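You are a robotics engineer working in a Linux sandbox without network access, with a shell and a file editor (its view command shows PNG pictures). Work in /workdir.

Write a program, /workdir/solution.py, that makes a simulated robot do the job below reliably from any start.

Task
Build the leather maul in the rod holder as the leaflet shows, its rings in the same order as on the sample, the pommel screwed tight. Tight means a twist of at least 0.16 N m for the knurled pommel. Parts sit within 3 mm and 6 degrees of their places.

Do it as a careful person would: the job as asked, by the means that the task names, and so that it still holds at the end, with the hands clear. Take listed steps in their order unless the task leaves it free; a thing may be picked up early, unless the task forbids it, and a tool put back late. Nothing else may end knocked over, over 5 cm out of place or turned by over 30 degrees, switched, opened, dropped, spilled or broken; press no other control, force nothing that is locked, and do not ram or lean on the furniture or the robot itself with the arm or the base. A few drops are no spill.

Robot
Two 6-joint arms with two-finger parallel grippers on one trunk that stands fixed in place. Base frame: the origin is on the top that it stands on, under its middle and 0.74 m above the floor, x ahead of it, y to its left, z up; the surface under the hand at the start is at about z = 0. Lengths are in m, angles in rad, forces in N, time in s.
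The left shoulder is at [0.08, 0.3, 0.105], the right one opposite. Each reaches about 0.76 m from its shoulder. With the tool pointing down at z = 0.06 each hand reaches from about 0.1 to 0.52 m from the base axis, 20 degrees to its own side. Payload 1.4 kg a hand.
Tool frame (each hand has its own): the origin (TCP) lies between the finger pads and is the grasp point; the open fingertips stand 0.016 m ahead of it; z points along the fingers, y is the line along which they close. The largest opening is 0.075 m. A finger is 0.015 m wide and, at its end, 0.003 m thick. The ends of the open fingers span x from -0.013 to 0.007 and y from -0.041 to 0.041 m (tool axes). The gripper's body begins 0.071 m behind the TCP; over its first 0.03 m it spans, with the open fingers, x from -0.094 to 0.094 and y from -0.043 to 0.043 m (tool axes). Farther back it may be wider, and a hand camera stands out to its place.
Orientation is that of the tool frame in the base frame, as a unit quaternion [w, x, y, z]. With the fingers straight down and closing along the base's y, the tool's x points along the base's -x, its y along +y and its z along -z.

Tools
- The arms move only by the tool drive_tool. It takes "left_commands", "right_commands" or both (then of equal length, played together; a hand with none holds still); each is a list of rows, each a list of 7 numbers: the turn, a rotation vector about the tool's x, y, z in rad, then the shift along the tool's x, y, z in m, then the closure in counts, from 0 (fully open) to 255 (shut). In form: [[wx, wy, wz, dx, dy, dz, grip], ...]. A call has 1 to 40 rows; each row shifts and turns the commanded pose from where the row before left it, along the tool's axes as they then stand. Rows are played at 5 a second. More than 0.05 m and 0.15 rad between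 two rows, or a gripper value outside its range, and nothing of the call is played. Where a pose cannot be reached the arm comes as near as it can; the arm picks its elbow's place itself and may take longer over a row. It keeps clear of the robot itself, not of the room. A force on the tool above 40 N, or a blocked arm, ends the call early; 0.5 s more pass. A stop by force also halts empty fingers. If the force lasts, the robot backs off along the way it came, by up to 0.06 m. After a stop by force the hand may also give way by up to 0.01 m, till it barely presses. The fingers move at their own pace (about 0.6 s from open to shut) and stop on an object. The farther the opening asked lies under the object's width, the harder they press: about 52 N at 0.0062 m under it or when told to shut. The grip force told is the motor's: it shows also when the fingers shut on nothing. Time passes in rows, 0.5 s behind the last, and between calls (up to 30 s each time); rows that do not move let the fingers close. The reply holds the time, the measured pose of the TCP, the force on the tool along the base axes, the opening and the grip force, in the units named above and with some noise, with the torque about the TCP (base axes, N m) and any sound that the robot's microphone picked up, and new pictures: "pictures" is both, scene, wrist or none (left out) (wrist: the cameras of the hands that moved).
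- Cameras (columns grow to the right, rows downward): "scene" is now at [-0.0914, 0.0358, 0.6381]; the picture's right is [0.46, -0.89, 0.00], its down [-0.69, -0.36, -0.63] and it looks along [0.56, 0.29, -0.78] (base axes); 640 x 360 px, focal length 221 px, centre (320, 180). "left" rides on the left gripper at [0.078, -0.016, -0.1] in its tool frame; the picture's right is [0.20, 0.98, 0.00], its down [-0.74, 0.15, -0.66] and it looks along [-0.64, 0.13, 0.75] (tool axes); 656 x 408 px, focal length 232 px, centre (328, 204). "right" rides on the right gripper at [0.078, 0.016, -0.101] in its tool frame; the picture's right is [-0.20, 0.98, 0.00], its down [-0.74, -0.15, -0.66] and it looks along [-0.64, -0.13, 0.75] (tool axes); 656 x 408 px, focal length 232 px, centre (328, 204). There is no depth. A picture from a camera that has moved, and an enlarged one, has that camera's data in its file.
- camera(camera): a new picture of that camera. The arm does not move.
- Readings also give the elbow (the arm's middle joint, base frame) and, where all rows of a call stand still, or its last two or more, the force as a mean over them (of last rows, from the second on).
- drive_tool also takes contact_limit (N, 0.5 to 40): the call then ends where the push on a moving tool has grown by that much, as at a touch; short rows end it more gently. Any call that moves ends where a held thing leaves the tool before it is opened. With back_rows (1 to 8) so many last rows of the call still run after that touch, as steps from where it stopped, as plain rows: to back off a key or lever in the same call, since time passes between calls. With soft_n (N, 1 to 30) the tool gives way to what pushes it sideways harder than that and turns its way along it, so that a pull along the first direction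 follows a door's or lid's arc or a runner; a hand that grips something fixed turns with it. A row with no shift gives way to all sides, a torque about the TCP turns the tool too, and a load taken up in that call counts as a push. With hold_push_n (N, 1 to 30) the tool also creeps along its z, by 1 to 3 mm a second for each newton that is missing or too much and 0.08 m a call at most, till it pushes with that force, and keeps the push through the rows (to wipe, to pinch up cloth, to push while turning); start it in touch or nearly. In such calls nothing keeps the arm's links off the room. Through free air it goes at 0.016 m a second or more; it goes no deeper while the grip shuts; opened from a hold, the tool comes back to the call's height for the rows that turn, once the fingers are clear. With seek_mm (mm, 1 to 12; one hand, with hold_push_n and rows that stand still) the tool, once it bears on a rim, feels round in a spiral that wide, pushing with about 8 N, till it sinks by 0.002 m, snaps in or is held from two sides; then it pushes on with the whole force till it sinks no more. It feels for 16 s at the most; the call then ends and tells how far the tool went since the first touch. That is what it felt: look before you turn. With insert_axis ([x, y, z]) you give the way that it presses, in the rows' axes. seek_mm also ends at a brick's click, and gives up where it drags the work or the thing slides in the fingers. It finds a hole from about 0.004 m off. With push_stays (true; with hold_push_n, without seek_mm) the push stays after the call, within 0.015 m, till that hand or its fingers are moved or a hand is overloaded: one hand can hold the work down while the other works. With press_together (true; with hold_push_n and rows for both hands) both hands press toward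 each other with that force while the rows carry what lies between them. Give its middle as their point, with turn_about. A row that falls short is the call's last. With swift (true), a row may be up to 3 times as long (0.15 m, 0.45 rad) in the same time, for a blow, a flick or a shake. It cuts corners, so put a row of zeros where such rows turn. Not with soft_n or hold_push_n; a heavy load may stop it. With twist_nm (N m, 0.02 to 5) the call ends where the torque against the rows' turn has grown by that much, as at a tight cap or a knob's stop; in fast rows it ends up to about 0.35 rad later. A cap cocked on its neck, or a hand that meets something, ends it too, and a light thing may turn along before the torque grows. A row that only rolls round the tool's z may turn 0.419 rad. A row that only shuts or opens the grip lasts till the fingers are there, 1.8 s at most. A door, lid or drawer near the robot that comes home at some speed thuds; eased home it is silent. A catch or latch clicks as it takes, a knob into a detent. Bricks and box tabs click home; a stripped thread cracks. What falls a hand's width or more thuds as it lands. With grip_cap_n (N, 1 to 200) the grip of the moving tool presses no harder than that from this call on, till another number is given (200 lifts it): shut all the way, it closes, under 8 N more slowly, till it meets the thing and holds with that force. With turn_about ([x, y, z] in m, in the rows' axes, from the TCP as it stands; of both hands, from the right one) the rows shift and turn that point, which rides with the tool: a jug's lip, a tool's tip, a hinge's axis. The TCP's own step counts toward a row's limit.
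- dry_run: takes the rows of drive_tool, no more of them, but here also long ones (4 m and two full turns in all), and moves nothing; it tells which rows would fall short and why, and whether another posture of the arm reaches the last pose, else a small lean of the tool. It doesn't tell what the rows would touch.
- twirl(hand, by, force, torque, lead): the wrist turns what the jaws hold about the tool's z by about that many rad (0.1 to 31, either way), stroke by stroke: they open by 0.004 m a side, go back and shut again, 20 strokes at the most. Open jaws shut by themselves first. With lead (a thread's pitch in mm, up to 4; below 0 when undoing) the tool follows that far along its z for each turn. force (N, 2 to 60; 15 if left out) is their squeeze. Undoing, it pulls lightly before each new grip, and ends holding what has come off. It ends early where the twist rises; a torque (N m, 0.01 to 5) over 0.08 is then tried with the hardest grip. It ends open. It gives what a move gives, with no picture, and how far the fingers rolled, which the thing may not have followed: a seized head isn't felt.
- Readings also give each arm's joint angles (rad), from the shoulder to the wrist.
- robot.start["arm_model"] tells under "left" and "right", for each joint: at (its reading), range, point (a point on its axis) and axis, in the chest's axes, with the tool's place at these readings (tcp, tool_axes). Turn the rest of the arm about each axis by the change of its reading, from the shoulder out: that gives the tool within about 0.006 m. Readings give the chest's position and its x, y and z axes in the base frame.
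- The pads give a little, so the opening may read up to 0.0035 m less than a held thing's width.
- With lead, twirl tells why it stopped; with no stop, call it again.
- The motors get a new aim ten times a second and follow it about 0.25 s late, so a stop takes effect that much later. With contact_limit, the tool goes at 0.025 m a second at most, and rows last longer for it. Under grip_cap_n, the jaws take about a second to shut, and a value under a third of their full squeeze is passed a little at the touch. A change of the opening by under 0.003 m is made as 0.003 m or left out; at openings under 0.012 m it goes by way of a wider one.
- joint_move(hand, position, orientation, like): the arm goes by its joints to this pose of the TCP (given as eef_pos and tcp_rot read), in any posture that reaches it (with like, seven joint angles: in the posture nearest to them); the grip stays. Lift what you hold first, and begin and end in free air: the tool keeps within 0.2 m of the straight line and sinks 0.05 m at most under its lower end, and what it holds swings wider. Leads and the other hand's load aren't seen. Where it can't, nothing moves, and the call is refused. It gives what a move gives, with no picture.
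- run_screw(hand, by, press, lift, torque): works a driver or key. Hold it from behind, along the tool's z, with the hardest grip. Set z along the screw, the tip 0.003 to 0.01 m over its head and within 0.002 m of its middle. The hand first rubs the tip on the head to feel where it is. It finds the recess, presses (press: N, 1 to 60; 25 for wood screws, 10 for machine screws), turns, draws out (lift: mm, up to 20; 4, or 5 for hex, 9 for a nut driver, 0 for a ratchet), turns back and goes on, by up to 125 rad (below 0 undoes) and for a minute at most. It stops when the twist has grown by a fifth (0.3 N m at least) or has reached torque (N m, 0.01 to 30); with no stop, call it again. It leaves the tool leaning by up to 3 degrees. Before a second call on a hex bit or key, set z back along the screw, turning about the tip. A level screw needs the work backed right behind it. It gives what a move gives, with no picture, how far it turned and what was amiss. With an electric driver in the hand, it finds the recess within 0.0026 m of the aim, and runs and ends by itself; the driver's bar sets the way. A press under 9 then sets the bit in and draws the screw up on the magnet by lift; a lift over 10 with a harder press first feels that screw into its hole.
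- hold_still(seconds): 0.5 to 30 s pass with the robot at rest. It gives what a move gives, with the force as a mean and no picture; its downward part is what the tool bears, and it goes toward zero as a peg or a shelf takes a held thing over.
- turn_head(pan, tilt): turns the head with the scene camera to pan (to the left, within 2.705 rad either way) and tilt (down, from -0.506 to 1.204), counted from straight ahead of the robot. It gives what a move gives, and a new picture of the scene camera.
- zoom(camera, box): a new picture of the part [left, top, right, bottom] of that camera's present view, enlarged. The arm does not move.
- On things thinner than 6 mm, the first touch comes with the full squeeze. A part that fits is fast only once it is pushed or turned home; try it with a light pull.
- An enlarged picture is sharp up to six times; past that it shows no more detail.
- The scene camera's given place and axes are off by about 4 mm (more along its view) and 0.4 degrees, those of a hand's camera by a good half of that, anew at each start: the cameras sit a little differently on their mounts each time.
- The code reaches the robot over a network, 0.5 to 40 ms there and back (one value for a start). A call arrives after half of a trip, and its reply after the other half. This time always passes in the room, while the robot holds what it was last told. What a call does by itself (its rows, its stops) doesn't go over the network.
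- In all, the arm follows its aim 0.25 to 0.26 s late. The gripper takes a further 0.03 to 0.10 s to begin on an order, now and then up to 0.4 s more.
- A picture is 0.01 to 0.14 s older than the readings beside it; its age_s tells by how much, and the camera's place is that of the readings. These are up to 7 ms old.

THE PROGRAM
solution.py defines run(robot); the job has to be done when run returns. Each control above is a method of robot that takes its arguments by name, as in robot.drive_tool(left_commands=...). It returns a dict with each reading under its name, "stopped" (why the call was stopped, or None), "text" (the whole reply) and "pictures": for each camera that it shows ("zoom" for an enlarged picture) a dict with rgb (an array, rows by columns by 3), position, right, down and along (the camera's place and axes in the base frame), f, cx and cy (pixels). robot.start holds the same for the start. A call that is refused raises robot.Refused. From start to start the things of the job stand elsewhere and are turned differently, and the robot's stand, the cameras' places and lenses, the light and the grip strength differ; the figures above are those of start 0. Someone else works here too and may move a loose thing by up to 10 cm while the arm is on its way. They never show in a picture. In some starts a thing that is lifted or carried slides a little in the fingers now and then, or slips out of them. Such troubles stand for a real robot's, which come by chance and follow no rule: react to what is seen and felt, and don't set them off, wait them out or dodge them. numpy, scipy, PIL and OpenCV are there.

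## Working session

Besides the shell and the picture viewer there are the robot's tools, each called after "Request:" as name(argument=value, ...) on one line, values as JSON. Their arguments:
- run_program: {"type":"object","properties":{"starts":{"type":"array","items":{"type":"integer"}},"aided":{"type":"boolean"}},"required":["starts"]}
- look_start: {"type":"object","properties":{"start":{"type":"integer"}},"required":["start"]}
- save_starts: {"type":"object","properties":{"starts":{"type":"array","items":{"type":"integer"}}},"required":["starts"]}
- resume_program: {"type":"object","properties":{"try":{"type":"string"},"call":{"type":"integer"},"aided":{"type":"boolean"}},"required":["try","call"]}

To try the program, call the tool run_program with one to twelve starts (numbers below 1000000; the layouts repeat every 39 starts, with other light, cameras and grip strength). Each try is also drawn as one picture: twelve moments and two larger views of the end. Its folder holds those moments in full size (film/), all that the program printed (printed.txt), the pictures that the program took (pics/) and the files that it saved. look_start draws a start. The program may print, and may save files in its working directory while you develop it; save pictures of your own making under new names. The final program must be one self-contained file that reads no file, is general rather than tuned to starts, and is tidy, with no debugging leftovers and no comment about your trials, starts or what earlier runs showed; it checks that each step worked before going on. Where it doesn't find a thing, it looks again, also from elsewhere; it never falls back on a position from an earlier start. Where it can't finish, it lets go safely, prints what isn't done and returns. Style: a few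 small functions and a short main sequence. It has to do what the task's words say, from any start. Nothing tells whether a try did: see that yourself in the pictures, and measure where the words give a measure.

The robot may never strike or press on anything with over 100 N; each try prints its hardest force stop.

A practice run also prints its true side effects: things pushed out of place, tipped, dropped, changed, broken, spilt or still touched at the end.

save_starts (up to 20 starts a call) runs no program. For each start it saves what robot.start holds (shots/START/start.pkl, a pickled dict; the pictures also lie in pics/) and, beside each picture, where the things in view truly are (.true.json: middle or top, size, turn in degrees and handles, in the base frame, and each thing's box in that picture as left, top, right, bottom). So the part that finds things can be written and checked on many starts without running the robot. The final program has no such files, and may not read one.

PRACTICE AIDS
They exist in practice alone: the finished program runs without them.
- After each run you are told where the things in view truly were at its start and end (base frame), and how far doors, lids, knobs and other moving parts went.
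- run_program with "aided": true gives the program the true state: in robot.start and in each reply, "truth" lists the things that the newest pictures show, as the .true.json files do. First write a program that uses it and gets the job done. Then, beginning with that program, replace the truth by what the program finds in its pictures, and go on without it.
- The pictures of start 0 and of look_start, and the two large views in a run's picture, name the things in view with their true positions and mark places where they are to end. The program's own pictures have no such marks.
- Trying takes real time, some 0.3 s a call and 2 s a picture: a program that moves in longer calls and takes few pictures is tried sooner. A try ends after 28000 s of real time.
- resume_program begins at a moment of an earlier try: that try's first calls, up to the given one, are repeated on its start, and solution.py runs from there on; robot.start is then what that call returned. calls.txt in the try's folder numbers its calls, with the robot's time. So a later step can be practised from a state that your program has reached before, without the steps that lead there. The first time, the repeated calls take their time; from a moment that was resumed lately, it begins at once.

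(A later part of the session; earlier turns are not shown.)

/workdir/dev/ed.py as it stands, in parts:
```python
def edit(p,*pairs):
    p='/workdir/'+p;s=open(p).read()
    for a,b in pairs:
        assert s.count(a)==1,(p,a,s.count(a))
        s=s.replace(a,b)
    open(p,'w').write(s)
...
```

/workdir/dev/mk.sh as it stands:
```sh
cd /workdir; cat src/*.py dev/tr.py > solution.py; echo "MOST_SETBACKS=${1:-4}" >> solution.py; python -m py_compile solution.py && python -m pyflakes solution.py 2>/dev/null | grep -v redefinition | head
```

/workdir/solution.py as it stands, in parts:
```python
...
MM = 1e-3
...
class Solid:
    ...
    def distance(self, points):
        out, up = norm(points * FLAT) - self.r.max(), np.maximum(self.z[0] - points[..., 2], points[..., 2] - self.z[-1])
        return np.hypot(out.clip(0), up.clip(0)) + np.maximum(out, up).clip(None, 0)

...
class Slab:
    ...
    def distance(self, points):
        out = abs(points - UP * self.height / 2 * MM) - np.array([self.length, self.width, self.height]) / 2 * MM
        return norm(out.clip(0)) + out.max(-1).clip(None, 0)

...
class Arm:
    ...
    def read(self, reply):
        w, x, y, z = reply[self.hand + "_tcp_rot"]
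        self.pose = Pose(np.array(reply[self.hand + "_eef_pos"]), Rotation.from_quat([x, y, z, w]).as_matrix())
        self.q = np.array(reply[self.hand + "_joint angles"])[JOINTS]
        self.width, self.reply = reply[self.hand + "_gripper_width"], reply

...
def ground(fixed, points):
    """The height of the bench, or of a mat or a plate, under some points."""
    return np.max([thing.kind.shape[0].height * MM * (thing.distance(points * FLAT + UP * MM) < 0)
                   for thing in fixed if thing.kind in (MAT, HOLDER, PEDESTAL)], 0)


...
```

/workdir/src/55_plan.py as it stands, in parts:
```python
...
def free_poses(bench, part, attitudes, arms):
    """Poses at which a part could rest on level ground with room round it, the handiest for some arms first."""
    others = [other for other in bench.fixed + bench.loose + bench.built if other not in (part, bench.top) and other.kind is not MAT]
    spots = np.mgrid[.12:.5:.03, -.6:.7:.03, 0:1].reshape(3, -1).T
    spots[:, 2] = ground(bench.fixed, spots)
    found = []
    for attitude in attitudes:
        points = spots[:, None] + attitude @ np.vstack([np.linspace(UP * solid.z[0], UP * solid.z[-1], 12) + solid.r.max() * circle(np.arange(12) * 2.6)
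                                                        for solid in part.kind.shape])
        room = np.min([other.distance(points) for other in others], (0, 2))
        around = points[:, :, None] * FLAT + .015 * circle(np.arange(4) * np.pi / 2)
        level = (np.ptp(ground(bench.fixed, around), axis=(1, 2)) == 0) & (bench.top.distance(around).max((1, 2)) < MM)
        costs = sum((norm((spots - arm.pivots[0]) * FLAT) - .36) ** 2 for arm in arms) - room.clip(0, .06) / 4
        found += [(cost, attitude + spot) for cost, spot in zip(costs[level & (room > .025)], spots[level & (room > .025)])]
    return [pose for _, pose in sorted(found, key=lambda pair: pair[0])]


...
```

```bash
cd /workdir; cat src/70_fit.py src/80_screw.py src/90_main.py; cat dev/tr.py
```

```text
# ---------------------------------------------------------------- putting the maul together

def stack(parts, origin):
    """The top of a stack of parts as plain cylinders, measured from an origin."""
    return [Solid([(part.kind.radius / MM, ((part.pose.p - origin.p)[2] + z) / MM) for z in (0, part.kind.height)]) for part in parts[-4:]]


class Aim:
    """The mouth at which a held part has to enter, as the hand sees it."""

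    def __init__(self, bench, arm, mouth, step):
        options = [(cost + confusion(bench, (pose @ arm.mount).p) + bench.whim(), pose) for cost, pose in stations(bench, arm, arm.held, step)]
        if not options:
            raise Trouble(f"the {arm.held.kind.name} cannot be brought to its place in this grip")
        self.bench, self.arm, self.mouth, self.station = bench, arm, mouth, min(options, key=lambda option: option[0])[1]

    def pose(self, height):
        """The tool's pose with the part so high over the mouth."""
        return mate(self.arm.held, self.station, self.mouth + self.mouth.axis * height)

    def enter(self):
        """Centres the part over the mouth and lowers it in."""
        arm = self.arm
        for _ in range(4):
            for doubt in (.002, .001, .001, .001, .001):
                miss = self.look(doubt)
                if norm(miss * FLAT) < self.play and miss[2] < .005:
                    break
                arm.nudge(self.pose(.003), arm.held.pose.p, slack(.4, 1, spin=self.twist))
            arm.refuge = self.pose(.04)
            arm.nudge(self.pose(-.003), arm.held.pose.p, slack(.4, 1, .05), 1)
            depth = self.push()
            if depth > .0035:
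                return
            arm.glide([arm.pose + UP * (.008 + depth)], .006)
        raise Trouble(f"the {arm.held.kind.name} does not go in")


class SocketAim(Aim):
    """The rod's hexagon and the holder's socket."""
    play, twist = .0006, .012

    def __init__(self, bench, arm):
        inspect(arm)
        super().__init__(bench, arm, bench.holder.pose + UP * HOLDER.height, 60)

    def pose(self, height):
        poses = [self.mouth @ (spin + UP * height) @ self.arm.held.pose.inverse for spin in headings(0, 360, 60)]
        return min(poses, key=lambda pose: angle(pose.axis, self.station.axis))

    def look(self, doubt, zoom=2):
        """Measures anew, and gives the rod's foot from the mouth; without doubt, the mouth stays as it was seen."""
        arm, holder = self.arm, self.mouth @ Pose(-UP * HOLDER.height)
        picture = arm.look(arm.pose @ arm.held.pose.p, zoom)
        rod = see_held(arm, picture, .004, [(HOLDER.shape[1:], holder)])
        if doubt:
            holder = certain(fit(picture, HOLDER.shape + SOCKET, holder, doubt, 6 * doubt, 6 * doubt, [(ROD.shape, rod)]), HOLDER.name, .4)
            self.mouth = holder @ Pose(UP * HOLDER.height)
        return self.mouth.inverse @ rod.p

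    def approach(self):
        """Carries the rod to just over the socket, by way of a place from which the whole holder is in sight."""
        arm, back = self.arm, -unit(self.station.axis * FLAT) * .025
        self.bench.travel(arm, arm.solve(self.pose(.044)))
        inspect(arm)
        arm.refuge = self.pose(.044)
        arm.glide([self.pose(.026) + back])
        self.look(.01, 1.4)
        arm.glide([self.pose(.012) + back])
        self.look(.003, 1.7)
        arm.glide([self.pose(.008)], .008)

    def push(self):
        """Pushes on, feels round if the hexagon bears on the rim, and gives how deep it is."""
        self.arm.glide([self.pose(-.007)], .004)
        if -self.look(0)[2] < .0035:
            self.arm.press(-self.mouth.axis, 4, .6, seek_mm=2)
        return -self.look(0)[2]


class TipAim(Aim):
    """A part and the rod's tip; their distance from the hand is checked from the side by the other hand."""
    play, twist = .0007, .1

    def __init__(self, bench, arm):
        tip, self.watcher = tip_of(bench), bench.other(arm)
        super().__init__(bench, arm, bench.sightings.get((arm, "own"), tip), 15)
        self.side, self.stack = bench.sightings.get((self.watcher, "side"), tip), stack(bench.built[1:], tip)

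    def look(self, doubt, first=False):
        """Measures anew, and gives the held part's place from the tip."""
        arm = self.arm
        picture = arm.look((arm.pose @ arm.held.pose.p + self.mouth.p) / 2 - UP * .015 * first, 1.8 if first else 3.5)
        part = see_held(arm, picture, .005 if first else .002)
        covers = [(arm.held.kind.shape, part), arm.fingers()] + [(self.stack, self.mouth)] * (not first)
        tip = certain(fit(picture, TIP + self.stack * first, self.mouth, doubt, 6 * doubt, covers=covers), "rod's tip")
        self.mouth = part @ self.from_side(part, tip, unit(tip.p - picture.pose.p), first)
        self.bench.sightings.update({(arm, "own"): self.mouth, (self.watcher, "side"): self.side})
        return self.mouth.inverse @ part.p

    def from_side(self, part, tip, ray, first):
        """The tip's pose from the part, with what the own camera cannot tell along its ray taken from the side."""
        kind, fingers = self.arm.held.kind, [Placed(self.arm.fingers()[0][0], self.arm.held.pose.inverse)]
        side = Pose(self.side.p, align(tip.axis, self.side.axis) @ tip.R)
        guess, ray = side @ tip.inverse @ part, side.R @ tip.R.T @ ray
        sight = side.p - self.watcher.pose @ self.watcher.mount.p
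        picture = self.watcher.look((side.p + guess.p) / 2, min(norm(sight) * (9 if first else 21), 6))
        if first:
            seen = fit(picture, kind.shape + fingers, guess, .014, .05, .05)
        else:
            seen = fit(picture, kind.shape, guess, leeway(sight, .003, .0015), (0, .03), covers=[(fingers, guess)])
        seen = certain(seen, f"{kind.name} from the side", .25)
        side += seen.p - guess.p
        shift = np.transpose([ray * .0025, unit(np.cross(UP, sight)) * .0005, UP * .0005]) * (1 + first)
        covers = [(kind.shape + fingers, seen)] + [(self.stack, side)] * (not first)
        self.side = certain(fit(picture, TIP + self.stack * first, side, shift, .015 * (1 + first), covers=covers), "rod's tip from the side", .3)
        return seen.inverse @ self.side

    def approach(self):
        """Carries the part to just over the tip."""
        self.bench.travel(self.arm, self.arm.solve(self.pose(.04)))
        self.bench.travel(self.watcher, watch_posture(self.bench, self.watcher))
        self.look(.011, True)
        self.arm.refuge = self.pose(.04)
        self.arm.glide([self.pose(.03), self.pose(.012)])

    def push(self):
        """Pushes on, and gives how deep the tip is in the part."""
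        self.arm.glide([self.pose(-.009)], .004)
        miss = self.look(.001)
        return -miss[2] if norm(miss * FLAT) < .002 else 0


def seat_rod(bench, arm):
    """Stands the rod with its hexagon in the holder's socket."""
    aim = SocketAim(bench, arm)
    aim.approach()
    aim.enter()
    arm.glide([aim.pose(SEAT - HOLDER.height)], .004)
    arm.refuge = None
    release(arm)


def thread(bench, arm):
    """Puts a part on the rod and lets it slide home."""
    aim = TipAim(bench, arm)
    aim.approach()
    aim.enter()
    arm.glide([aim.pose(0) + UP * -plunge(bench)], .01)
    arm.jaws(gape(arm.held.kind))
    arm.held = None
    arm.bear(arm.q)
    arm.glide([arm.refuge], .02)


def landed(bench, kind):
    """Whether the head's camera sees the next part in its place."""
    place, rod = next_seat(bench), [(ROD.shape, bench.built[0].pose)] if bench.built else []
    if kind is POMMEL:
        place, rod = place + UP * .008, []
    picture = enlarge(bench.robot, "scene", bench.wide, bench.wide.project(place @ (UP * kind.height / 2)), 2.5 if kind is ROD else 6)
    arms = [([arm.balls(arm.q) for arm in bench.arms], Pose(np.zeros(3)))]
    shift = np.transpose([UP * .008, unit(np.cross(UP, place.p - picture.pose.p)) * .002, np.zeros(3)])
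    pose, quality = fit(picture, ROD.shape[1:] if kind is ROD else kind.shape, place, shift, covers=rod + arms)
    return quality > .42 and norm(pose.p - place.p) < (.012 if kind is POMMEL else .005)


# ---------------------------------------------------------------- screwing the pommel down

TWIST = .25
MOST_STROKES = 70


def longest_stroke(bench):
    """The arm and the hold that can turn the pommel farthest, and the tool's poses at the start, middle and end of that turn."""
    options, pommel = [], bench.built[-1]
    for arm, lean in itertools.product(bench.arms, (50, 60, 70)):
        R = pointing(0, lean * DEG)
        hold = Thing(POMMEL, Pose(UP * .012 - R @ [0, 0, .008], R).inverse)
        things = [thing for thing in bench.obstacles(arm, parked=True) if thing not in (pommel, bench.built[0])]
        poses = [pose for _, pose in bench.reaches(arm, pommel.pose, hold, (0, .015), things, 5)]
        poses.sort(key=lambda pose: -np.arctan2(pose.axis[1], pose.axis[0]))
        breaks = [k for k in range(1, len(poses)) if angle(poses[k].axis, poses[k - 1].axis) > 6 * DEG]
        for run in np.split(np.array(poses), breaks):
            options += [(len(run) - lean / 5 + 2 * bench.whim(), arm, hold, run)] * (len(run) > 6)
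    if not options:
        raise Trouble("the pommel cannot be turned")
    _, arm, hold, run = max(options, key=lambda option: option[0])
    return arm, hold, list(run[[1, len(run) // 2, -2]])


class Strokes:
    """Clockwise strokes of one hand round the pommel's axis."""

    def __init__(self, bench):
        self.bench, self.gap, self.stack = bench, .006, stack(bench.built[:-1], bench.built[-1].pose)
        self.arm, self.hold, self.poses = longest_stroke(bench)

    def look(self, pose, doubt, zoom=3):
        """Measures the gap to the washer, and gives the tool's pose close to another that is centred on the pommel."""
        arm, guess = self.arm, pose @ self.hold.pose
        picture = arm.look(guess.p, zoom)
        pommel = certain(fit(picture, POMMEL.shape, guess, doubt, covers=[arm.fingers()]), "pommel on the rod")
        covers, shift = [arm.fingers(), (POMMEL.shape, pommel)], leeway(guess.axis, max(doubt / 2, .003), .0005)
        top = certain(fit(picture, self.stack, pommel + guess.axis * -self.gap, shift, 5 * doubt, covers=covers), "washer under the pommel")
        self.gap = (top.inverse @ pommel.p)[2]
        return mate(self.hold, pose, Pose(pommel.p, top.R))

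    def approach(self):
        """Lowers the open fingers round the pommel at the stroke's end, and measures the stroke on the way to its start."""
        arm, end = self.arm, self.poses[-1]
        arm.opening = WIDEST
        self.bench.travel(arm, arm.solve(end + UP * HOVER))
        error = self.look(end, .011, 1.8) @ end.inverse
        for k in (2, 1, 0):
            pose = error @ self.poses[k]
            arm.refuge = pose + UP * HOVER
            arm.glide([pose])
            pose = self.look(pose, .004)
            error, self.poses[k] = pose @ self.poses[k].inverse, pose

    def turn(self):
        """Grips, turns, lets go and goes back. Tells whether the pommel resisted."""
        arm, resisted = self.arm, False
        arm.nudge(self.poses[0], self.hold.middle, slack(1.5, 2, .03), 2)
        arm.jaws(0, grip_cap_n=POMMEL.squeeze)
        check_grip(arm, POMMEL)
        try:
            arm.glide(self.poses[1:], twist_nm=TWIST)
        except Stopped:
            resisted = True
        arm.jaws(gape(POMMEL))
        arm.glide(self.poses[:1], .0135)
        shift = self.look(self.poses[0], .002).p - self.poses[0].p
        self.poses = [pose + shift for pose in self.poses]
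        return resisted


def tighten(bench):
    """Turns the pommel down until it sits on the washer and has resisted twice running."""
    strokes, resisted = Strokes(bench), 0
    strokes.approach()
    for _ in range(MOST_STROKES):
        resisted = (resisted + 1) * strokes.turn()
        if resisted >= 2 and strokes.gap < .0015:
            return
    raise Trouble("the pommel does not come tight")


# ---------------------------------------------------------------- the job

MOST_SETBACKS = 25


def sequence(bench):
    """The parts in the order in which they go on: kind and leather."""
    rings = [(RING, name) for name in bench.order]
    return [(ROD, None)] + [(DISC, None)] * DISC.count + [(COLLAR, None), *rings, (WASHER, None), (POMMEL, None)]


def find(bench, kind, name):
    """The loose parts of a kind and a leather; if none is known, the hands look for one."""
    for _ in itertools.chain([None], bench.look_around(kind)):
        parts = [part for part in bench.loose if part.kind is kind and (name is None or leather(part.colour) == name)]
        if parts:
            return parts
    raise Trouble(f"no {kind.name} of the right kind is in sight")


def back_off(arm):
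    """Draws a hand clear of its work; it opens unless it carries something."""
    if arm.held and arm.width < .002:
        arm.held = None
    if not arm.held and not arm.opening:
        arm.jaws(max(arm.width + .02, .05))
    arm.bear(arm.q)
    refuge, arm.refuge = arm.refuge, None
    if refuge:
        arm.glide([refuge], .012)


def add_part(bench, kind, name):
    """Fetches the next part and puts it in its place."""
    arm = fetch(bench, find(bench, kind, name), serving(bench, kind))
    place = seat_rod if kind is ROD else thread
    try:
        place(bench, arm)
    except Trouble:
        back_off(arm)
        if not arm.held:
            raise
        bench.setbacks += 1
        place(bench, arm)
    if not landed(bench, kind):
        bench.park()
        if not landed(bench, kind):
            raise Trouble(f"the {kind.name} is not in its place")
    bench.add(kind)


def clear_hands(bench):
    for arm in bench.arms:
        back_off(arm)
        if arm.held:
            put_down(bench, arm)
    bench.park()


def take_stock(bench):
    """Empties the hands and sees how far the maul is and where the parts are."""
    clear_hands(bench)
    bench.built = [part for part in bench.built if part.kind is not POMMEL]
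    if bench.order:
        kind, _ = sequence(bench)[len(bench.built)]
        if landed(bench, kind):
            bench.add(kind)
    if len(bench.built) < len(sequence(bench)):
        bench.survey()


def build(bench):
    take_stock(bench)
    for kind, name in sequence(bench)[len(bench.built):]:
        add_part(bench, kind, name)
    tighten(bench)
    clear_hands(bench)


def run(robot):
    bench, troubles = Bench(robot), (Trouble, robot.Refused)
    for arm in bench.arms:
        with suppress(*troubles):
            rise(arm)
    for _ in range(MOST_SETBACKS):
        try:
            build(bench)
            print("The maul is built and its pommel is tight.")
            return
        except troubles as trouble:
            print(f"Setback: {trouble}.")
            bench.setbacks += 1
    with suppress(*troubles):
        clear_hands(bench)
    print(f"Not done: {len(bench.built)} of {sum(kind.count for kind in PARTS)} parts are in place, and the pommel is not tight.")


# ================= dev tracing
import time,pickle,base64,traceback,dataclasses
np.set_printoptions(precision=2, suppress=True, linewidth=200)
_log=open('log.txt','w',buffering=1);_fits=open('fits.pkl','wb');CALLS=[0];_N=[0];_t0=time.time();RT=[0.]
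def log(*a): print(*a,file=_log)
def enc(o):
    if isinstance(o,(list,tuple)): return [enc(x) for x in o]
    if dataclasses.is_dataclass(o): return {'@':type(o).__name__,**{f.name:enc(getattr(o,f.name)) for f in dataclasses.fields(o)}}
    return o
def _name(shape):
    for k in(*PARTS,HOLDER,SAMPLE):
        if shape[0] is k.shape[0] or k is ROD and shape[0] is k.shape[1]: return k.name.split()[-1]
    return 'tip' if shape[0] is TIP[0] else '?'
_fit=fit;_enlarge=enlarge
def enlarge(robot,camera,view,pixel,zoom):
    p=_enlarge(robot,camera,view,pixel,zoom);p.call=CALLS[0];p.cam=camera;return p
def fit(picture,shape,guess,shift,tilt=0.,spin=0.,covers=()):
    pose,q=_fit(picture,shape,guess,shift,tilt,spin,covers)
    if hasattr(picture,'call'):
        import sys;who=sys._getframe(1);who=(who.f_back if who.f_code.co_name[0]=='<' else who).f_code.co_name
        pickle.dump(dict(call=picture.call,who=who,name=_name(shape),cam=picture.pose.p,args=enc([shape,guess,shift,tilt,spin,list(covers)]),pose=enc(pose),q=q),_fits);_fits.flush()
        log('   fit #%d'%picture.call,picture.cam[0],who,_name(shape),'q%.2f'%q,'d',(pose.p-guess.p)*1e3,'tilt %.1f'%(angle(pose.axis,guess.axis)/DEG))
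    return pose,q
def trace(cls,name,fmt=None):
    f=getattr(cls,name) if cls else globals()[name]
    def g(*a,**k):
        r=f(*a,**k);log(' ',name,'#%d'%CALLS[0],*(fmt(a,r) if fmt else ()));return r
    setattr(cls,name,g) if cls else globals().__setitem__(name,g)
class Count:
    def __init__(s,r): s.r=r;s.start=r.start;s.Refused=r.Refused
    def __getattr__(s,n):
        def f(**k):
            CALLS[0]+=1
            try: r=getattr(s.r,n)(**k)
            except s.Refused as e: log('  REFUSED #%d'%CALLS[0],n,e);raise
            RT[0]=r.get('time',RT[0])
            N=[l for l in r["text"].split("\n") if l and not l.startswith(("left_","right_","chest","head","time","left joints","right joints",'stops so far','picture','camera','zoom')) and 'joints allow' not in l]
            if N and n not in('zoom','camera','turn_head'): log('  NOTE #%d'%CALLS[0],n,N)
            return r
        return f
_init=Trouble.__init__
def _tinit(s,*a): _init(s,*a);log('TROUBLE #%d'%CALLS[0],*a)
Trouble.__init__=_tinit
for _c in(TipAim,SocketAim): trace(_c,'look',lambda a,r:('miss',r*1e3,'held',a[0].arm.held.pose.p*1e3));trace(_c,'push',lambda a,r:(r,))
trace(Strokes,'look',lambda a,r:('gap %.2f'%(a[0].gap*1e3),r.p*1e3,(r.p-a[0].arm.pose.p)*1e3));trace(Strokes,'turn',lambda a,r:(r,))
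trace(Arm,'nudge',lambda a,r:((a[1]@a[2]-a[0].pose@a[2])*1e3,))
trace(Arm,'glide',lambda a,r:((a[1][-1].p-a[0].pose.p)*1e3,a[0].reply[a[0].hand+'_ft_force'],a[0].reply[a[0].hand+'_torque']))
trace(Arm,'press',lambda a,r:(a[0].pose.p*1e3,))
trace(Arm,'jaws',lambda a,r:(a[0].width,))
trace(None,'landed',lambda a,r:(r,))
trace(Bench,'survey',lambda a,r:(a[0].order,'\n    '+'; '.join('%s %s %.2f'%(leather(t.colour) if t.kind is RING else t.kind.name.split()[-1],(t.pose.p*1e3).round().astype(int),t.quality)+' tilt%d'%(angle(t.pose.axis,UP)/DEG)*int(t.pose.axis[2]<.99) for t in a[0].loose)))
_travel=Bench.travel
def _tr(b,arm,goal):
    c=CALLS[0];_travel(b,arm,goal)
    if CALLS[0]>c: log('  travel #%d'%CALLS[0],arm.hand,arm.pose.p*1e3,(arm.forward(goal).p-arm.pose.p)*1e3)
Bench.travel=_tr
_pick=pick
def pick(b,part,arm,hold,pose):
    log('  PICK',arm.hand,part.pose.p*1e3,'lean %.0f'%(angle(pose.axis,-UP)/DEG),'heading %.0f'%(np.arctan2(pose.axis[1],pose.axis[0])/DEG),hold.pose.p*1e3);return _pick(b,part,arm,hold,pose)
def dump(b,name):
    f=lambda L:[(t.kind.name,t.pose.p,t.pose.R,t.colour,t.quality) for t in L]
    w=b.wide;pickle.dump(dict(fixed=f(b.fixed[1:-7]),loose=f(b.loose),built=f(b.built),far=b.top.corners.max(0),wood=b.wood,order=b.order,call=CALLS[0],
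        arms=[(a.told.p,a.told.R,a.opening,a.mount.p,a.mount.R,a.q) for a in b.arms],
        wide=dict(f=w.f,cx=w.centre[0],cy=w.centre[1],position=w.pose.p,right=w.pose.R[:,0],down=w.pose.R[:,1],along=w.pose.R[:,2])),open(name,'wb'))
_add=add_part
def add_part(b,kind,name):
    log('STEP',len(b.built),kind.name,name,'#%d'%CALLS[0],'sim %.0f real %.0f'%(RT[0],time.time()-_t0));dump(b,'state%02d.pkl'%len(b.built));return _add(b,kind,name)
_tighten=tighten
def tighten(b):
    log('STEP tighten #%d'%CALLS[0],'sim %.0f real %.0f'%(RT[0],time.time()-_t0));dump(b,'state19.pkl');return _tighten(b)
_run=run
def run(robot):
    global print
    import builtins;_print=builtins.print
    def print(*a,**k):
        if k: return _print(*a,**k)
        _print('PRINT',*a,file=_log);_print(*a)
    try: _run(Count(robot))
    except Exception as e: log(traceback.format_exc());print('CRASH',repr(e))
    log('END #%d'%CALLS[0],'sim %.0f real %.0f'%(RT[0],time.time()-_t0))
```

```bash
cd /workdir; cat dev/ed.py; python - <<'E'
import sys; sys.path.insert(0,'dev')
from ed import *
edit('src/55_plan.py',("""        level = (np.ptp(ground(bench.fixed, around), axis=(1, 2)) == 0) & (bench.top.distance(around).max((1, 2)) < MM)
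""","""        level = np.ptp(ground(bench.fixed, around), axis=(1, 2)) == 0
        level &= (bench.top.distance(around).max((1, 2)) < MM) & (around[..., 0].min((1, 2)) > .07)
"""))
E
sh dev/mk.sh 6; python -c "import ast;ast.parse(open('solution.py').read())"; cat dev/sum.sh dev/lg.sh
```

```text
def edit(p,*pairs):
    p='/workdir/'+p;s=open(p).read()
    for a,b in pairs:
        assert s.count(a)==1,(p,a,s.count(a))
        s=s.replace(a,b)
    open(p,'w').write(s)
def cut(p,a,b,new):
    p='/workdir/'+p;s=open(p).read();assert s.count(a)==1,(a,s.count(a));i=s.index(a);j=s.index(b,i+1) if b else len(s)
    open(p,'w').write(s[:i]+new+s[j:])
# one line per run: steps, troubles
for d in /workdir/runs/$(printf %03d $1)_*; do echo "== $(basename $d) $(tail -1 $d/log.txt)"; awk '/^STEP/{s=$2} /^TROUBLE|REFUSED/{ $1="";printf "%s:%s |", s, substr($0,1,70)} /Error/{print}' $d/log.txt | sed 's/cannot be made out/?/g; s/leather //g; s/rawhide //g; s/ the / /g; s/stopped in //g'; echo; done
# lg.sh run_start from to : log lines between two calls
d=$(ls -d /workdir/runs/$(printf %03d ${1%_*})_*start${1#*_}*|head -1); awk -v a=$2 -v b=$3 '{if(match($0,/#[0-9]+/)) n=substr($0,RSTART+1,RLENGTH-1)+0} n>=a&&n<=b' $d/log.txt | grep -vE "^    [a-z]+ \[" | sed 's/  */ /g; s/\[ /[/g; s/ \]/]/g; s/,//g' | cut -c1-${4:-110}
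```

Request:
run_program(starts=[157,164,156,163])

```text
start 157: the program ran to its end; ended at 753 s after 2269 calls; force stops 0; side effects: none; picture: runs/037_start157/film.png
truly, at the start (base frame, m): rod holder middle [0.31, -0.143, 0.016], turned -90.0 degrees; maul rod middle [0.181, 0.225, 0.114], turned 19.0 degrees; rawhide disc middle [0.437, 0.228, 0.015], turned 137.0 degrees; rawhide disc middle [0.121, 0.087, 0.008], turned -174.0 degrees; rawhide disc middle [0.254, 0.002, 0.017], turned -90.0 degrees; rawhide disc middle [0.329, 0.137, 0.017], turned -90.0 degrees; rawhide disc middle [0.329, 0.047, 0.017], turned -90.0 degrees; brass collar middle [0.309, 0.226, 0.012], turned -179.0 degrees; leather ring middle [0.34, -0.318, 0.014], turned 16.0 degrees; leather ring middle [0.343, -0.551, 0.005], turned 160.0 degrees; leather ring middle [0.15, -0.197, 0.005], turned -155.0 degrees; leather ring middle [0.452, -0.113, 0.005], turned 27.0 degrees; leather ring middle [0.232, -0.567, 0.005], turned -178.0 degrees; leather ring middle [0.213, -0.278, 0.011], turned 31.0 degrees; leather ring middle [0.354, -0.474, 0.014], turned 65.0 degrees; leather ring middle [0.391, -0.401, 0.014], turned -102.0 degrees
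truly, at the end (base frame, m): rod holder middle [0.31, -0.143, 0.016], turned -90.0 degrees; maul rod middle [0.31, -0.143, 0.135], turned -90.0 degrees; rawhide disc middle [0.31, -0.143, 0.109], turned 47.0 degrees; rawhide disc middle [0.31, -0.143, 0.077], turned 129.0 degrees; rawhide disc middle [0.31, -0.143, 0.061], turned -126.0 degrees; rawhide disc middle [0.31, -0.142, 0.093], turned -152.0 degrees; rawhide disc middle [0.31, -0.143, 0.045], turned -111.0 degrees; brass collar middle [0.31, -0.143, 0.121], turned 98.0 degrees; leather ring middle [0.34, -0.318, 0.014], turned 16.0 degrees; leather ring middle [0.343, -0.551, 0.005], turned 160.0 degrees; leather ring middle [0.15, -0.197, 0.005], turned -155.0 degrees; leather ring middle [0.452, -0.113, 0.005], turned 27.0 degrees; leather ring middle [0.31, -0.143, 0.173], turned -51.0 degrees; leather ring middle [0.267, -0.013, 0.014], turned 56.0 degrees; leather ring middle [0.31, -0.143, 0.162], turned 50.0 degrees; leather ring middle [0.309, -0.143, 0.152], turned 124.0 degrees
Setback: the rawhide disc is out of reach.
Setback: the rawhide disc is out of reach.
Setback: the brass collar is out of reach.
Setback: a pose is out of reach.
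Setback: there is no place for the leather ring.
Setback: the leather ring is out of reach.
Not done: 12 of 19 parts are in place, and the pommel is not tight.

start 164: the program ran to its end; ended at 255 s after 143 calls; force stops 0; side effects: none; picture: runs/037_start164/film.png
truly, at the start (base frame, m): rod holder middle [0.31, 0.057, 0.016], turned -90.0 degrees; maul rod middle [0.389, 0.483, 0.114], turned 26.0 degrees; rawhide disc middle [0.296, 0.393, 0.017], turned -149.0 degrees; rawhide disc middle [0.195, 0.359, 0.013], turned -15.0 degrees; rawhide disc middle [0.254, 0.202, 0.017], turned -90.0 degrees; rawhide disc middle [0.547, 0.499, 0.008], turned 161.0 degrees; rawhide disc middle [0.329, 0.247, 0.017], turned -90.0 degrees; brass collar middle [0.483, 0.283, 0.005], turned -171.0 degrees; leather ring middle [0.169, -0.031, 0.005], turned 9.0 degrees; leather ring middle [0.352, -0.354, 0.005], turned -32.0 degrees; leather ring middle [0.269, -0.353, 0.005], turned -110.0 degrees; leather ring middle [0.431, -0.045, 0.014], turned 174.0 degrees; leather ring middle [0.289, -0.194, 0.014], turned 89.0 degrees; leather ring middle [0.278, -0.128, 0.014], turned 174.0 degrees; leather ring middle [0.256, -0.253, 0.014], turned -110.0 degrees; leather ring middle [0.182, -0.199, 0.005], turned 166.0 degrees
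truly, at the end (base frame, m): rod holder middle [0.31, 0.057, 0.016], turned -90.0 degrees; maul rod middle [0.503, -0.025, 0.016], turned 172.0 degrees; rawhide disc middle [0.296, 0.393, 0.017], turned -149.0 degrees; rawhide disc middle [0.195, 0.359, 0.013], turned -15.0 degrees; rawhide disc middle [0.254, 0.202, 0.017], turned -90.0 degrees; rawhide disc middle [0.547, 0.499, 0.008], turned 161.0 degrees; rawhide disc middle [0.329, 0.247, 0.017], turned -90.0 degrees; brass collar middle [0.483, 0.283, 0.005], turned -171.0 degrees; leather ring middle [0.169, -0.031, 0.005], turned 9.0 degrees; leather ring middle [0.352, -0.354, 0.005], turned -32.0 degrees; leather ring middle [0.269, -0.353, 0.005], turned -110.0 degrees; leather ring middle [0.45, -0.007, 0.005], turned -171.0 degrees; leather ring middle [0.289, -0.194, 0.014], turned 89.0 degrees; leather ring middle [0.278, -0.128, 0.014], turned 174.0 degrees; leather ring middle [0.256, -0.253, 0.014], turned -110.0 degrees; leather ring middle [0.182, -0.199, 0.005], turned 166.0 degrees
Setback: the rod is not in its place.
Setback: the rod is out of reach.
Setback: the rod is not where it was.
CRASH TypeError("can't multiply sequence by non-int of type 'numpy.bool'")

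start 156: the program ran to its end; ended at 823 s after 823 calls; force stops 0; side effects: none; picture: runs/037_start156/film.png
truly, at the start (base frame, m): rod holder middle [0.26, 0.207, 0.016], turned -90.0 degrees; maul rod middle [0.406, 0.553, 0.114], turned 74.0 degrees; rawhide disc middle [0.306, 0.688, 0.008], turned -53.0 degrees; rawhide disc middle [0.179, 0.488, 0.017], turned 72.0 degrees; rawhide disc middle [0.204, 0.352, 0.017], turned -90.0 degrees; rawhide disc middle [0.368, 0.43, 0.017], turned -68.0 degrees; rawhide disc middle [0.279, 0.397, 0.017], turned -90.0 degrees; brass collar middle [0.405, 0.668, 0.005], turned 9.0 degrees; leather ring middle [0.351, 0.021, 0.014], turned -107.0 degrees; leather ring middle [0.371, -0.204, 0.005], turned 164.0 degrees; leather ring middle [0.401, 0.201, 0.005], turned 174.0 degrees; leather ring middle [0.087, 0.013, 0.005], turned -20.0 degrees; leather ring middle [0.261, 0.109, 0.014], turned -169.0 degrees; leather ring middle [0.256, 0.041, 0.014], turned -61.0 degrees; leather ring middle [0.183, 0.072, 0.014], turned -146.0 degrees; leather ring middle [0.415, -0.026, 0.01], turned 170.0 degrees
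truly, at the end (base frame, m): rod holder middle [0.26, 0.207, 0.016], turned -90.0 degrees; maul rod middle [0.26, 0.207, 0.135], turned 31.0 degrees; rawhide disc middle [0.26, 0.207, 0.045], turned -98.0 degrees; rawhide disc middle [0.26, 0.207, 0.093], turned 44.0 degrees; rawhide disc middle [0.26, 0.207, 0.109], turned -171.0 degrees; rawhide disc middle [0.26, 0.207, 0.061], turned -127.0 degrees; rawhide disc middle [0.26, 0.207, 0.077], turned -104.0 degrees; brass collar middle [0.26, 0.207, 0.121], turned -20.0 degrees; leather ring middle [0.26, 0.207, 0.141], turned -122.0 degrees; leather ring middle [0.26, 0.207, 0.131], turned -147.0 degrees; leather ring middle [0.26, 0.207, 0.193], turned -160.0 degrees; leather ring middle [0.261, 0.207, 0.183], turned 116.0 degrees; leather ring middle [0.26, 0.206, 0.172], turned 164.0 degrees; leather ring middle [0.26, 0.206, 0.162], turned -16.0 degrees; leather ring middle [0.26, 0.206, 0.152], turned -85.0 degrees; leather ring middle [0.261, 0.207, 0.214], turned 154.0 degrees
CRASH TypeError("can't multiply sequence by non-int of type 'numpy.bool'")

start 163: the program ran to its end; ended at 826 s after 810 calls; force stops 0; side effects: none; picture: runs/037_start163/film.png
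truly, at the start (base frame, m): rod holder middle [0.31, 0.107, 0.016], turned -90.0 degrees; maul rod middle [0.581, 0.496, 0.016], turned 104.0 degrees; rawhide disc middle [0.426, 0.351, 0.017], turned 69.0 degrees; rawhide disc middle [0.254, 0.252, 0.017], turned -90.0 degrees; rawhide disc middle [0.34, 0.514, 0.008], turned -12.0 degrees; rawhide disc middle [0.329, 0.297, 0.017], turned -90.0 degrees; brass collar middle [0.192, 0.553, 0.005], turned 6.0 degrees; leather ring middle [0.324, -0.204, 0.014], turned -165.0 degrees; leather ring middle [0.468, 0.018, 0.01], turned 3.0 degrees; leather ring middle [0.231, -0.315, 0.005], turned -127.0 degrees; leather ring middle [0.423, -0.234, 0.014], turned -37.0 degrees; leather ring middle [0.232, -0.167, 0.013], turned 75.0 degrees; leather ring middle [0.381, -0.321, 0.005], turned -58.0 degrees; leather ring middle [0.189, -0.104, 0.005], turned -141.0 degrees; leather ring middle [0.249, 0.004, 0.014], turned 11.0 degrees; leather ring middle [0.138, -0.01, 0.005], turned -157.0 degrees
truly, at the end (base frame, m): rod holder middle [0.31, 0.107, 0.016], turned -90.0 degrees; maul rod middle [0.31, 0.107, 0.135], turned -31.0 degrees; rawhide disc middle [0.31, 0.106, 0.109], turned 154.0 degrees; rawhide disc middle [0.309, 0.106, 0.045], turned 17.0 degrees; rawhide disc middle [0.31, 0.107, 0.077], turned -81.0 degrees; rawhide disc middle [0.31, 0.106, 0.093], turned -129.0 degrees; rawhide disc middle [0.31, 0.107, 0.061], turned -131.0 degrees; brass collar middle [0.311, 0.107, 0.121], turned -97.0 degrees; leather ring middle [0.468, 0.019, 0.01], turned 1.0 degrees; leather ring middle [0.231, -0.315, 0.005], turned -127.0 degrees; leather ring middle [0.31, 0.107, 0.162], turned 52.0 degrees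; leather ring middle [0.175, 0.001, 0.005], turned 139.0 degrees; leather ring middle [0.309, 0.107, 0.173], turned 59.0 degrees; leather ring middle [0.189, -0.104, 0.005], turned -141.0 degrees; leather ring middle [0.31, 0.107, 0.152], turned 43.0 degrees; leather ring middle [0.31, 0.107, 0.141], turned -128.0 degrees
Setback: stopped in row 6 (left hand): the held thing left the tool; the commanded pose is now the measured one.
Setback: the rawhide disc is not in the fingers.
Setback: the leather ring is not where it was.
Setback: the leather ring is out of reach.
Setback: the leather ring is out of reach.
Setback: the leather ring is out of reach.
Not done: 12 of 19 parts are in place, and the pommel is not tight.
```

```bash
cd /workdir; sh dev/sum.sh 37; for s in 156 164; do grep -A22 Traceback runs/037_start$s/log.txt | tail -12; done
```

```text
== 037_start156 END #823 sim 823 real 1291
TypeError: can't multiply sequence by non-int of type 'numpy.bool'
PRINT CRASH TypeError("can't multiply sequence by non-int of type 'numpy.bool'")

== 037_start157 END #2269 sim 753 real 1351
3: #277 disc is out of reach |5: #438 disc is out of reach |6: #551 brass collar is out of reach |12: #781 a pose is out of reach |12: #2189 there is no place for ring |12: #2268 ring is out of reach |
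== 037_start163 END #810 sim 826 real 1173
3: #162 row 6 (left hand): held thing left tool;  |3: #163 disc is not in fingers |3: #166 disc is not in fingers |3: #198 row 4 (left hand): held thing left tool;  |3: #201 disc is not in fingers |7: #377 ring is not where it was |10: #588 ring is out of reach |11: #697 ring is out of reach |12: #809 ring is out of reach |
== 037_start164 END #143 sim 255 real 406
0: #66 rod is not in its place |0: #76 rod is out of reach |0: #96 rod is not where it was |TypeError: can't multiply sequence by non-int of type 'numpy.bool'
PRINT CRASH TypeError("can't multiply sequence by non-int of type 'numpy.bool'")

    log('STEP',len(b.built),kind.name,name,'#%d'%CALLS[0],'sim %.0f real %.0f'%(RT[0],time.time()-_t0));dump(b,'state%02d.pkl'%len(b.built));return _add(b,kind,name)
                                                                                                                                                    ~~~~^^^^^^^^^^^^^
  File "solution.py", line 1649, in add_part
    arm = fetch(bench, find(bench, kind, name), serving(bench, kind))
                       ~~~~^^^^^^^^^^^^^^^^^^^
  File "solution.py", line 1628, in find
    for _ in itertools.chain([None], bench.look_around(kind)):
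             ~~~~~~~~~~~~~~~^^^^^^^^^^^^^^^^^^^^^^^^^^^^^^^^^
  File "solution.py", line 994, in look_around
    self.loose += [thing] * (apart and thing.quality > .5)
                  ~~~~~~~~^~~~~~~~~~~~~~~~~~~~~~~~~~~~~~~~
TypeError: can't multiply sequence by non-int of type 'numpy.bool'
    log('STEP',len(b.built),kind.name,name,'#%d'%CALLS[0],'sim %.0f real %.0f'%(RT[0],time.time()-_t0));dump(b,'state%02d.pkl'%len(b.built));return _add(b,kind,name)
                                                                                                                                                    ~~~~^^^^^^^^^^^^^
  File "solution.py", line 1649, in add_part
    arm = fetch(bench, find(bench, kind, name), serving(bench, kind))
                       ~~~~^^^^^^^^^^^^^^^^^^^
  File "solution.py", line 1628, in find
    for _ in itertools.chain([None], bench.look_around(kind)):
             ~~~~~~~~~~~~~~~^^^^^^^^^^^^^^^^^^^^^^^^^^^^^^^^^
  File "solution.py", line 994, in look_around
    self.loose += [thing] * (apart and thing.quality > .5)
                  ~~~~~~~~^~~~~~~~~~~~~~~~~~~~~~~~~~~~~~~~
TypeError: can't multiply sequence by non-int of type 'numpy.bool'
```

```bash
cd /workdir; grep -E "STEP|TROUBLE|PICK|survey|^    [a-z]+ \[" runs/037_start157/log.txt | sed 's/  */ /g; s/\[ /[/g' | cut -c1-420
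```

```text
 survey #14 ['black', 'red', 'black', 'brown', 'tan', 'tan', 'brown', 'black', 'red', 'black'] 
 red [349 -549 0] 0.88; black [359 -472 9] 0.85; disc [258 2 9] 0.84; red [396 -400 9] 0.84; black [436 -311 9] 0.84; brown [251 -474 9] 0.83; disc [332 137 9] 0.83; collar [312 223 8] 0.83 tilt23; black [345 -317 9] 0.82; disc [332 47 9] 0.82; tan [238 -566 0] 0.81; brown [456 -112 0] 0.80; disc [125 87 0] 0.79; black [155 -197 0] 0.79; tan [219 -277 6] 0.78 tilt19; washer [407 12 19] 0.75; disc [442 227 5] 0.75 til
STEP 0 rod None #14 sim 14 real 60
 PICK right [184.38 224.27 0. ] lean 62 heading 105 [61.81 0. 36.86]
STEP 1 rawhide disc None #57 sim 77 real 126
 PICK right [332.41 47.29 9. ] lean 40 heading 45 [4.75 0. 18.82]
STEP 2 rawhide disc None #93 sim 115 real 178
 PICK right [257.69 2.19 9. ] lean 40 heading 60 [4.75 0. 18.82]
STEP 3 rawhide disc None #133 sim 153 real 235
 PICK left [332.17 136.91 9. ] lean 35 heading -30 [4.51 0. 18.79]
TROUBLE #277 the rawhide disc is out of reach
 survey #290 ['black', 'red', 'black', 'brown', 'tan', 'tan', 'brown', 'black', 'red', 'black'] 
 red [349 -549 0] 0.88; black [359 -472 9] 0.85; red [396 -400 9] 0.85; black [436 -311 9] 0.83; disc [272 18 9] 0.83; black [345 -317 9] 0.83; collar [312 224 8] 0.83 tilt23; brown [251 -474 9] 0.82; tan [238 -566 0] 0.80; brown [456 -112 0] 0.80; black [155 -197 0] 0.79; tan [219 -277 6] 0.78 tilt18; washer [407 13 19] 0.75; stand [410 187 7] 0.66; pommel [484 -499 7] 0.62 tilt11; disc [125 87 0] 0.59; disc [442 22
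STEP 3 rawhide disc None #290 sim 191 real 312
 PICK right [124.53 86.82 0. ] lean 40 heading 90 [4.75 0. 18.82]
STEP 4 rawhide disc None #325 sim 244 real 373
 PICK right [272.07 17.78 9. ] lean 40 heading 75 [4.75 0. 18.82]
STEP 5 rawhide disc None #366 sim 287 real 432
 PICK left [442.08 226.92 5.27] lean 28 heading 8 [4.51 0. 18.79]
TROUBLE #438 the rawhide disc is out of reach
 survey #451 ['black', 'red', 'black', 'brown', 'tan', 'tan', 'brown', 'black', 'red', 'black'] 
 red [349 -549 0] 0.87; black [359 -472 9] 0.85; red [396 -400 9] 0.84; disc [270 18 9] 0.84; black [345 -317 9] 0.83; black [436 -311 9] 0.83; brown [251 -474 9] 0.83; collar [312 224 8] 0.82 tilt23; tan [238 -566 0] 0.80; brown [456 -112 0] 0.80; black [155 -197 0] 0.79; tan [219 -277 6] 0.78 tilt18; washer [407 13 19] 0.75; stand [410 187 7] 0.66; pommel [484 -499 7] 0.63 tilt11
STEP 5 rawhide disc None #451 sim 326 real 490
 PICK right [270.45 17.76 9. ] lean 40 heading 45 [4.75 0. 18.82]
STEP 6 brass collar None #493 sim 381 real 562
 PICK left [311.95 223.61 8.28] lean 24 heading 7 [3.36 0. 17.15]
TROUBLE #551 the brass collar is out of reach
 survey #564 ['black', 'red', 'black', 'brown', 'tan', 'tan', 'brown', 'black', 'red', 'black'] 
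 red [349 -549 0] 0.88; black [359 -472 9] 0.84; collar [269 -13 9] 0.84; red [396 -400 9] 0.84; black [436 -311 9] 0.84; black [345 -317 9] 0.82; brown [251 -474 9] 0.82; tan [238 -566 0] 0.80; brown [456 -112 0] 0.80; black [155 -197 0] 0.80; tan [219 -277 6] 0.79 tilt18; washer [407 13 19] 0.75; stand [410 188 7] 0.66; pommel [484 -499 7] 0.63 tilt11
STEP 6 brass collar None #564 sim 421 real 618
 PICK right [268.99 -13.1 9. ] lean 45 heading 15 [3.59 0. 17.41]
STEP 7 leather ring black #597 sim 468 real 677
 PICK right [436.41 -311.48 9. ] lean 40 heading 0 [3.47 0. 17.29]
STEP 8 leather ring red #629 sim 501 real 730
 PICK right [395.75 -399.58 9. ] lean 40 heading -15 [3.47 0. 17.29]
STEP 9 leather ring black #660 sim 533 real 784
 PICK right [359.24 -472.32 9. ] lean 40 heading -30 [3.47 0. 17.29]
STEP 10 leather ring brown #692 sim 567 real 842
 PICK right [251.34 -474.4 9. ] lean 40 heading -45 [3.47 0. 17.29]
STEP 11 leather ring tan #728 sim 603 real 906
 PICK right [237.92 -565.51 -0. ] lean 40 heading -60 [3.47 0. 17.29]
STEP 12 leather ring tan #758 sim 636 real 966
 PICK right [218.62 -276.76 6.33] lean 44 heading -30 [3.25 0. 16.97]
TROUBLE #781 a pose is out of reach
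 survey #794 ['black', 'red', 'black', 'brown', 'tan', 'tan', 'brown', 'black', 'red', 'black'] 
 red [349 -549 0] 0.88; black [345 -317 9] 0.82; brown [456 -112 0] 0.80; black [155 -197 0] 0.79; tan [219 -277 6] 0.77 tilt20; washer [407 13 19] 0.75; stand [410 188 7] 0.66; pommel [484 -499 7] 0.63 tilt11
STEP 12 leather ring tan #794 sim 658 real 998
 PICK left [218.68 -276.73 6.33] lean 43 heading -39 [4.71 0. 19.59]
TROUBLE #2189 there is no place for the leather ring
 survey #2209 ['black', 'red', 'black', 'brown', 'tan', 'tan', 'brown', 'black', 'red', 'black'] 
 red [349 -549 0] 0.88; black [345 -317 9] 0.82; brown [456 -112 0] 0.80; black [155 -197 0] 0.79; tan [427 301 0] 0.76; washer [407 13 19] 0.75; stand [410 188 7] 0.67; pommel [484 -499 7] 0.63 tilt11
STEP 12 leather ring tan #2209 sim 713 real 1312
 PICK left [427.13 300.78 -0. ] lean 35 heading -30 [3.36 0. 17.15]
TROUBLE #2268 the leather ring is out of reach
```

```bash
cd /workdir; grep -E "STEP|TROUBLE|PICK|survey|^    [a-z]+ \[" runs/037_start163/log.txt | sed 's/  */ /g; s/\[ /[/g' | cut -c1-420
```

```text
 survey #14 ['black', 'red', 'black', 'brown', 'tan', 'tan', 'brown', 'black', 'red', 'black'] 
 tan [237 -172 7] 0.88 tilt24; disc [259 250 9] 0.83; disc [222 417 9] 0.81 tilt16; collar [198 552 0] 0.81; red [471 12 7] 0.80 tilt18; brown [191 -107 0] 0.79; disc [433 349 9] 0.79; brown [428 -240 9] 0.78; tan [384 -327 0] 0.78; disc [335 295 9] 0.78; pommel [333 -87 7] 0.77 tilt16; black [233 -320 0] 0.77; red [141 -12 0] 0.76; black [449 -120 9] 0.76; black [327 -209 9] 0.74; washer [410 260 19] 0.71; black [25
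STEP 0 rod None #14 sim 14 real 69
 PICK left [478.41 506.67 25.66] lean 20 heading -3 [48.53 0. -19.67]
 PICK left [180. 240. 27.36] lean 37 heading 67 [54.74 0. 33.11]
STEP 1 rawhide disc None #86 sim 121 real 185
 PICK left [433.15 349.15 9. ] lean 40 heading 0 [4.75 0. 18.82]
STEP 2 rawhide disc None #116 sim 156 real 236
 PICK left [334.85 295.26 9. ] lean 40 heading 0 [4.75 0. 18.82]
STEP 3 rawhide disc None #150 sim 190 real 284
 PICK left [346.5 512.96 0. ] lean 40 heading 75 [4.75 0. 18.82]
TROUBLE #162 stopped in row 6 (left hand): the held thing left the tool; the commanded pose is now the measured one
TROUBLE #163 the rawhide disc is not in the fingers
TROUBLE #166 the rawhide disc is not in the fingers
 survey #185 ['black', 'red', 'black', 'brown', 'tan', 'tan', 'brown', 'black', 'red', 'black'] 
 tan [238 -173 7] 0.90 tilt30; disc [259 250 9] 0.82; disc [222 417 9] 0.81 tilt16; collar [198 552 0] 0.81; red [471 12 7] 0.80 tilt17; brown [191 -107 0] 0.78; tan [384 -327 0] 0.78; black [232 -320 0] 0.77; black [449 -120 9] 0.77; brown [428 -240 9] 0.77; pommel [333 -87 7] 0.76 tilt16; red [140 -12 0] 0.75; black [327 -209 9] 0.75; washer [410 260 19] 0.71; black [253 1 9] 0.71; disc [352 515 0] 0.68; stand [414
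STEP 3 rawhide disc None #185 sim 232 real 340
 PICK left [258.81 250.4 9. ] lean 40 heading 30 [4.75 0. 18.82]
TROUBLE #198 stopped in row 4 (left hand): the held thing left the tool; the commanded pose is now the measured one
TROUBLE #201 the rawhide disc is not in the fingers
 survey #214 ['black', 'red', 'black', 'brown', 'tan', 'tan', 'brown', 'black', 'red', 'black'] 
 tan [237 -172 7] 0.89 tilt25; disc [222 417 9] 0.81 tilt16; collar [198 552 0] 0.81; disc [283 223 9] 0.81; red [471 12 7] 0.80 tilt17; brown [191 -107 0] 0.79; tan [384 -327 0] 0.78; brown [428 -240 9] 0.78; black [232 -320 0] 0.77; black [449 -120 9] 0.77; pommel [333 -87 7] 0.76 tilt16; red [140 -12 0] 0.75; black [327 -209 9] 0.74; washer [410 260 19] 0.72; black [253 1 9] 0.71; disc [352 515 0] 0.68; stand [414
STEP 3 rawhide disc None #214 sim 280 real 398
 PICK left [282.57 222.64 9. ] lean 40 heading -75 [4.75 0. 18.82]
STEP 4 rawhide disc None #252 sim 341 real 465
 PICK left [351.73 515.18 0. ] lean 40 heading 75 [4.75 0. 18.82]
STEP 5 rawhide disc None #286 sim 382 real 519
 PICK left [222.18 416.87 9. ] lean 43 heading 71 [4.75 0. 18.82]
STEP 6 brass collar None #319 sim 418 real 568
 PICK left [198.13 551.7 0. ] lean 40 heading 60 [3.47 0. 17.29]
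STEP 7 leather ring black #372 sim 469 real 637
 PICK left [448.82 -119.99 9. ] lean 40 heading -60 [3.47 0. 17.29]
TROUBLE #377 the leather ring is not where it was
 survey #389 ['black', 'red', 'black', 'brown', 'tan', 'tan', 'brown', 'black', 'red', 'black'] 
 tan [237 -174 7] 0.90 tilt29; red [471 12 7] 0.80 tilt17; brown [191 -107 0] 0.79; tan [384 -327 0] 0.78; brown [428 -240 9] 0.78; black [232 -320 0] 0.77; black [384 -50 9] 0.76; pommel [333 -87 7] 0.76 tilt16; red [140 -12 0] 0.76; black [327 -209 9] 0.74; washer [410 260 19] 0.71; black [253 1 9] 0.71; stand [414 437 7] 0.60
STEP 7 leather ring black #389 sim 485 real 665
 PICK left [326.7 -209.2 9. ] lean 40 heading -75 [3.47 0. 17.29]
STEP 8 leather ring red #431 sim 537 real 741
 PICK left [140.44 -11.84 -0. ] lean 40 heading -75 [3.47 0. 17.29]
STEP 9 leather ring black #469 sim 575 real 798
 PICK left [252.76 0.78 9. ] lean 40 heading -75 [3.47 0. 17.29]
STEP 10 leather ring brown #502 sim 609 real 863
 PICK right [427.51 -239.76 9. ] lean 35 heading 15 [3.36 0. 17.15]
TROUBLE #588 the leather ring is out of reach
 survey #601 ['black', 'red', 'black', 'brown', 'tan', 'tan', 'brown', 'black', 'red', 'black'] 
 tan [236 -172 7] 0.88 tilt26; red [471 13 7] 0.80 tilt16; tan [384 -327 0] 0.78; brown [179 -1 0] 0.78; black [232 -320 0] 0.77; black [383 -50 9] 0.76; pommel [332 -88 7] 0.75 tilt16; washer [410 260 19] 0.71; brown [191 -107 0] 0.59; stand [414 437 7] 0.59
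STEP 10 leather ring brown #601 sim 650 real 929
 PICK left [178.86 -1.15 -0. ] lean 45 heading -60 [3.59 0. 17.41]
STEP 11 leather ring tan #640 sim 700 real 1003
 PICK right [383.88 -327.12 -0. ] lean 35 heading 0 [3.36 0. 17.15]
TROUBLE #697 the leather ring is out of reach
 survey #710 ['black', 'red', 'black', 'brown', 'tan', 'tan', 'brown', 'black', 'red', 'black'] 
 tan [180 -2 0] 0.83; red [471 13 7] 0.80 tilt16; black [232 -320 0] 0.77; black [383 -50 9] 0.75; pommel [332 -88 7] 0.75 tilt16; washer [410 260 19] 0.72; tan [236 -172 7] 0.69 tilt26; brown [191 -107 0] 0.59; stand [414 437 7] 0.58
STEP 11 leather ring tan #710 sim 742 real 1060
 PICK left [180.47 -2.45 -0. ] lean 40 heading -90 [3.47 0. 17.29]
STEP 12 leather ring tan #743 sim 788 real 1125
 PICK right [235.77 -172.26 7.15] lean 42 heading 1 [3.07 0. 16.52]
TROUBLE #809 the leather ring is out of reach
```

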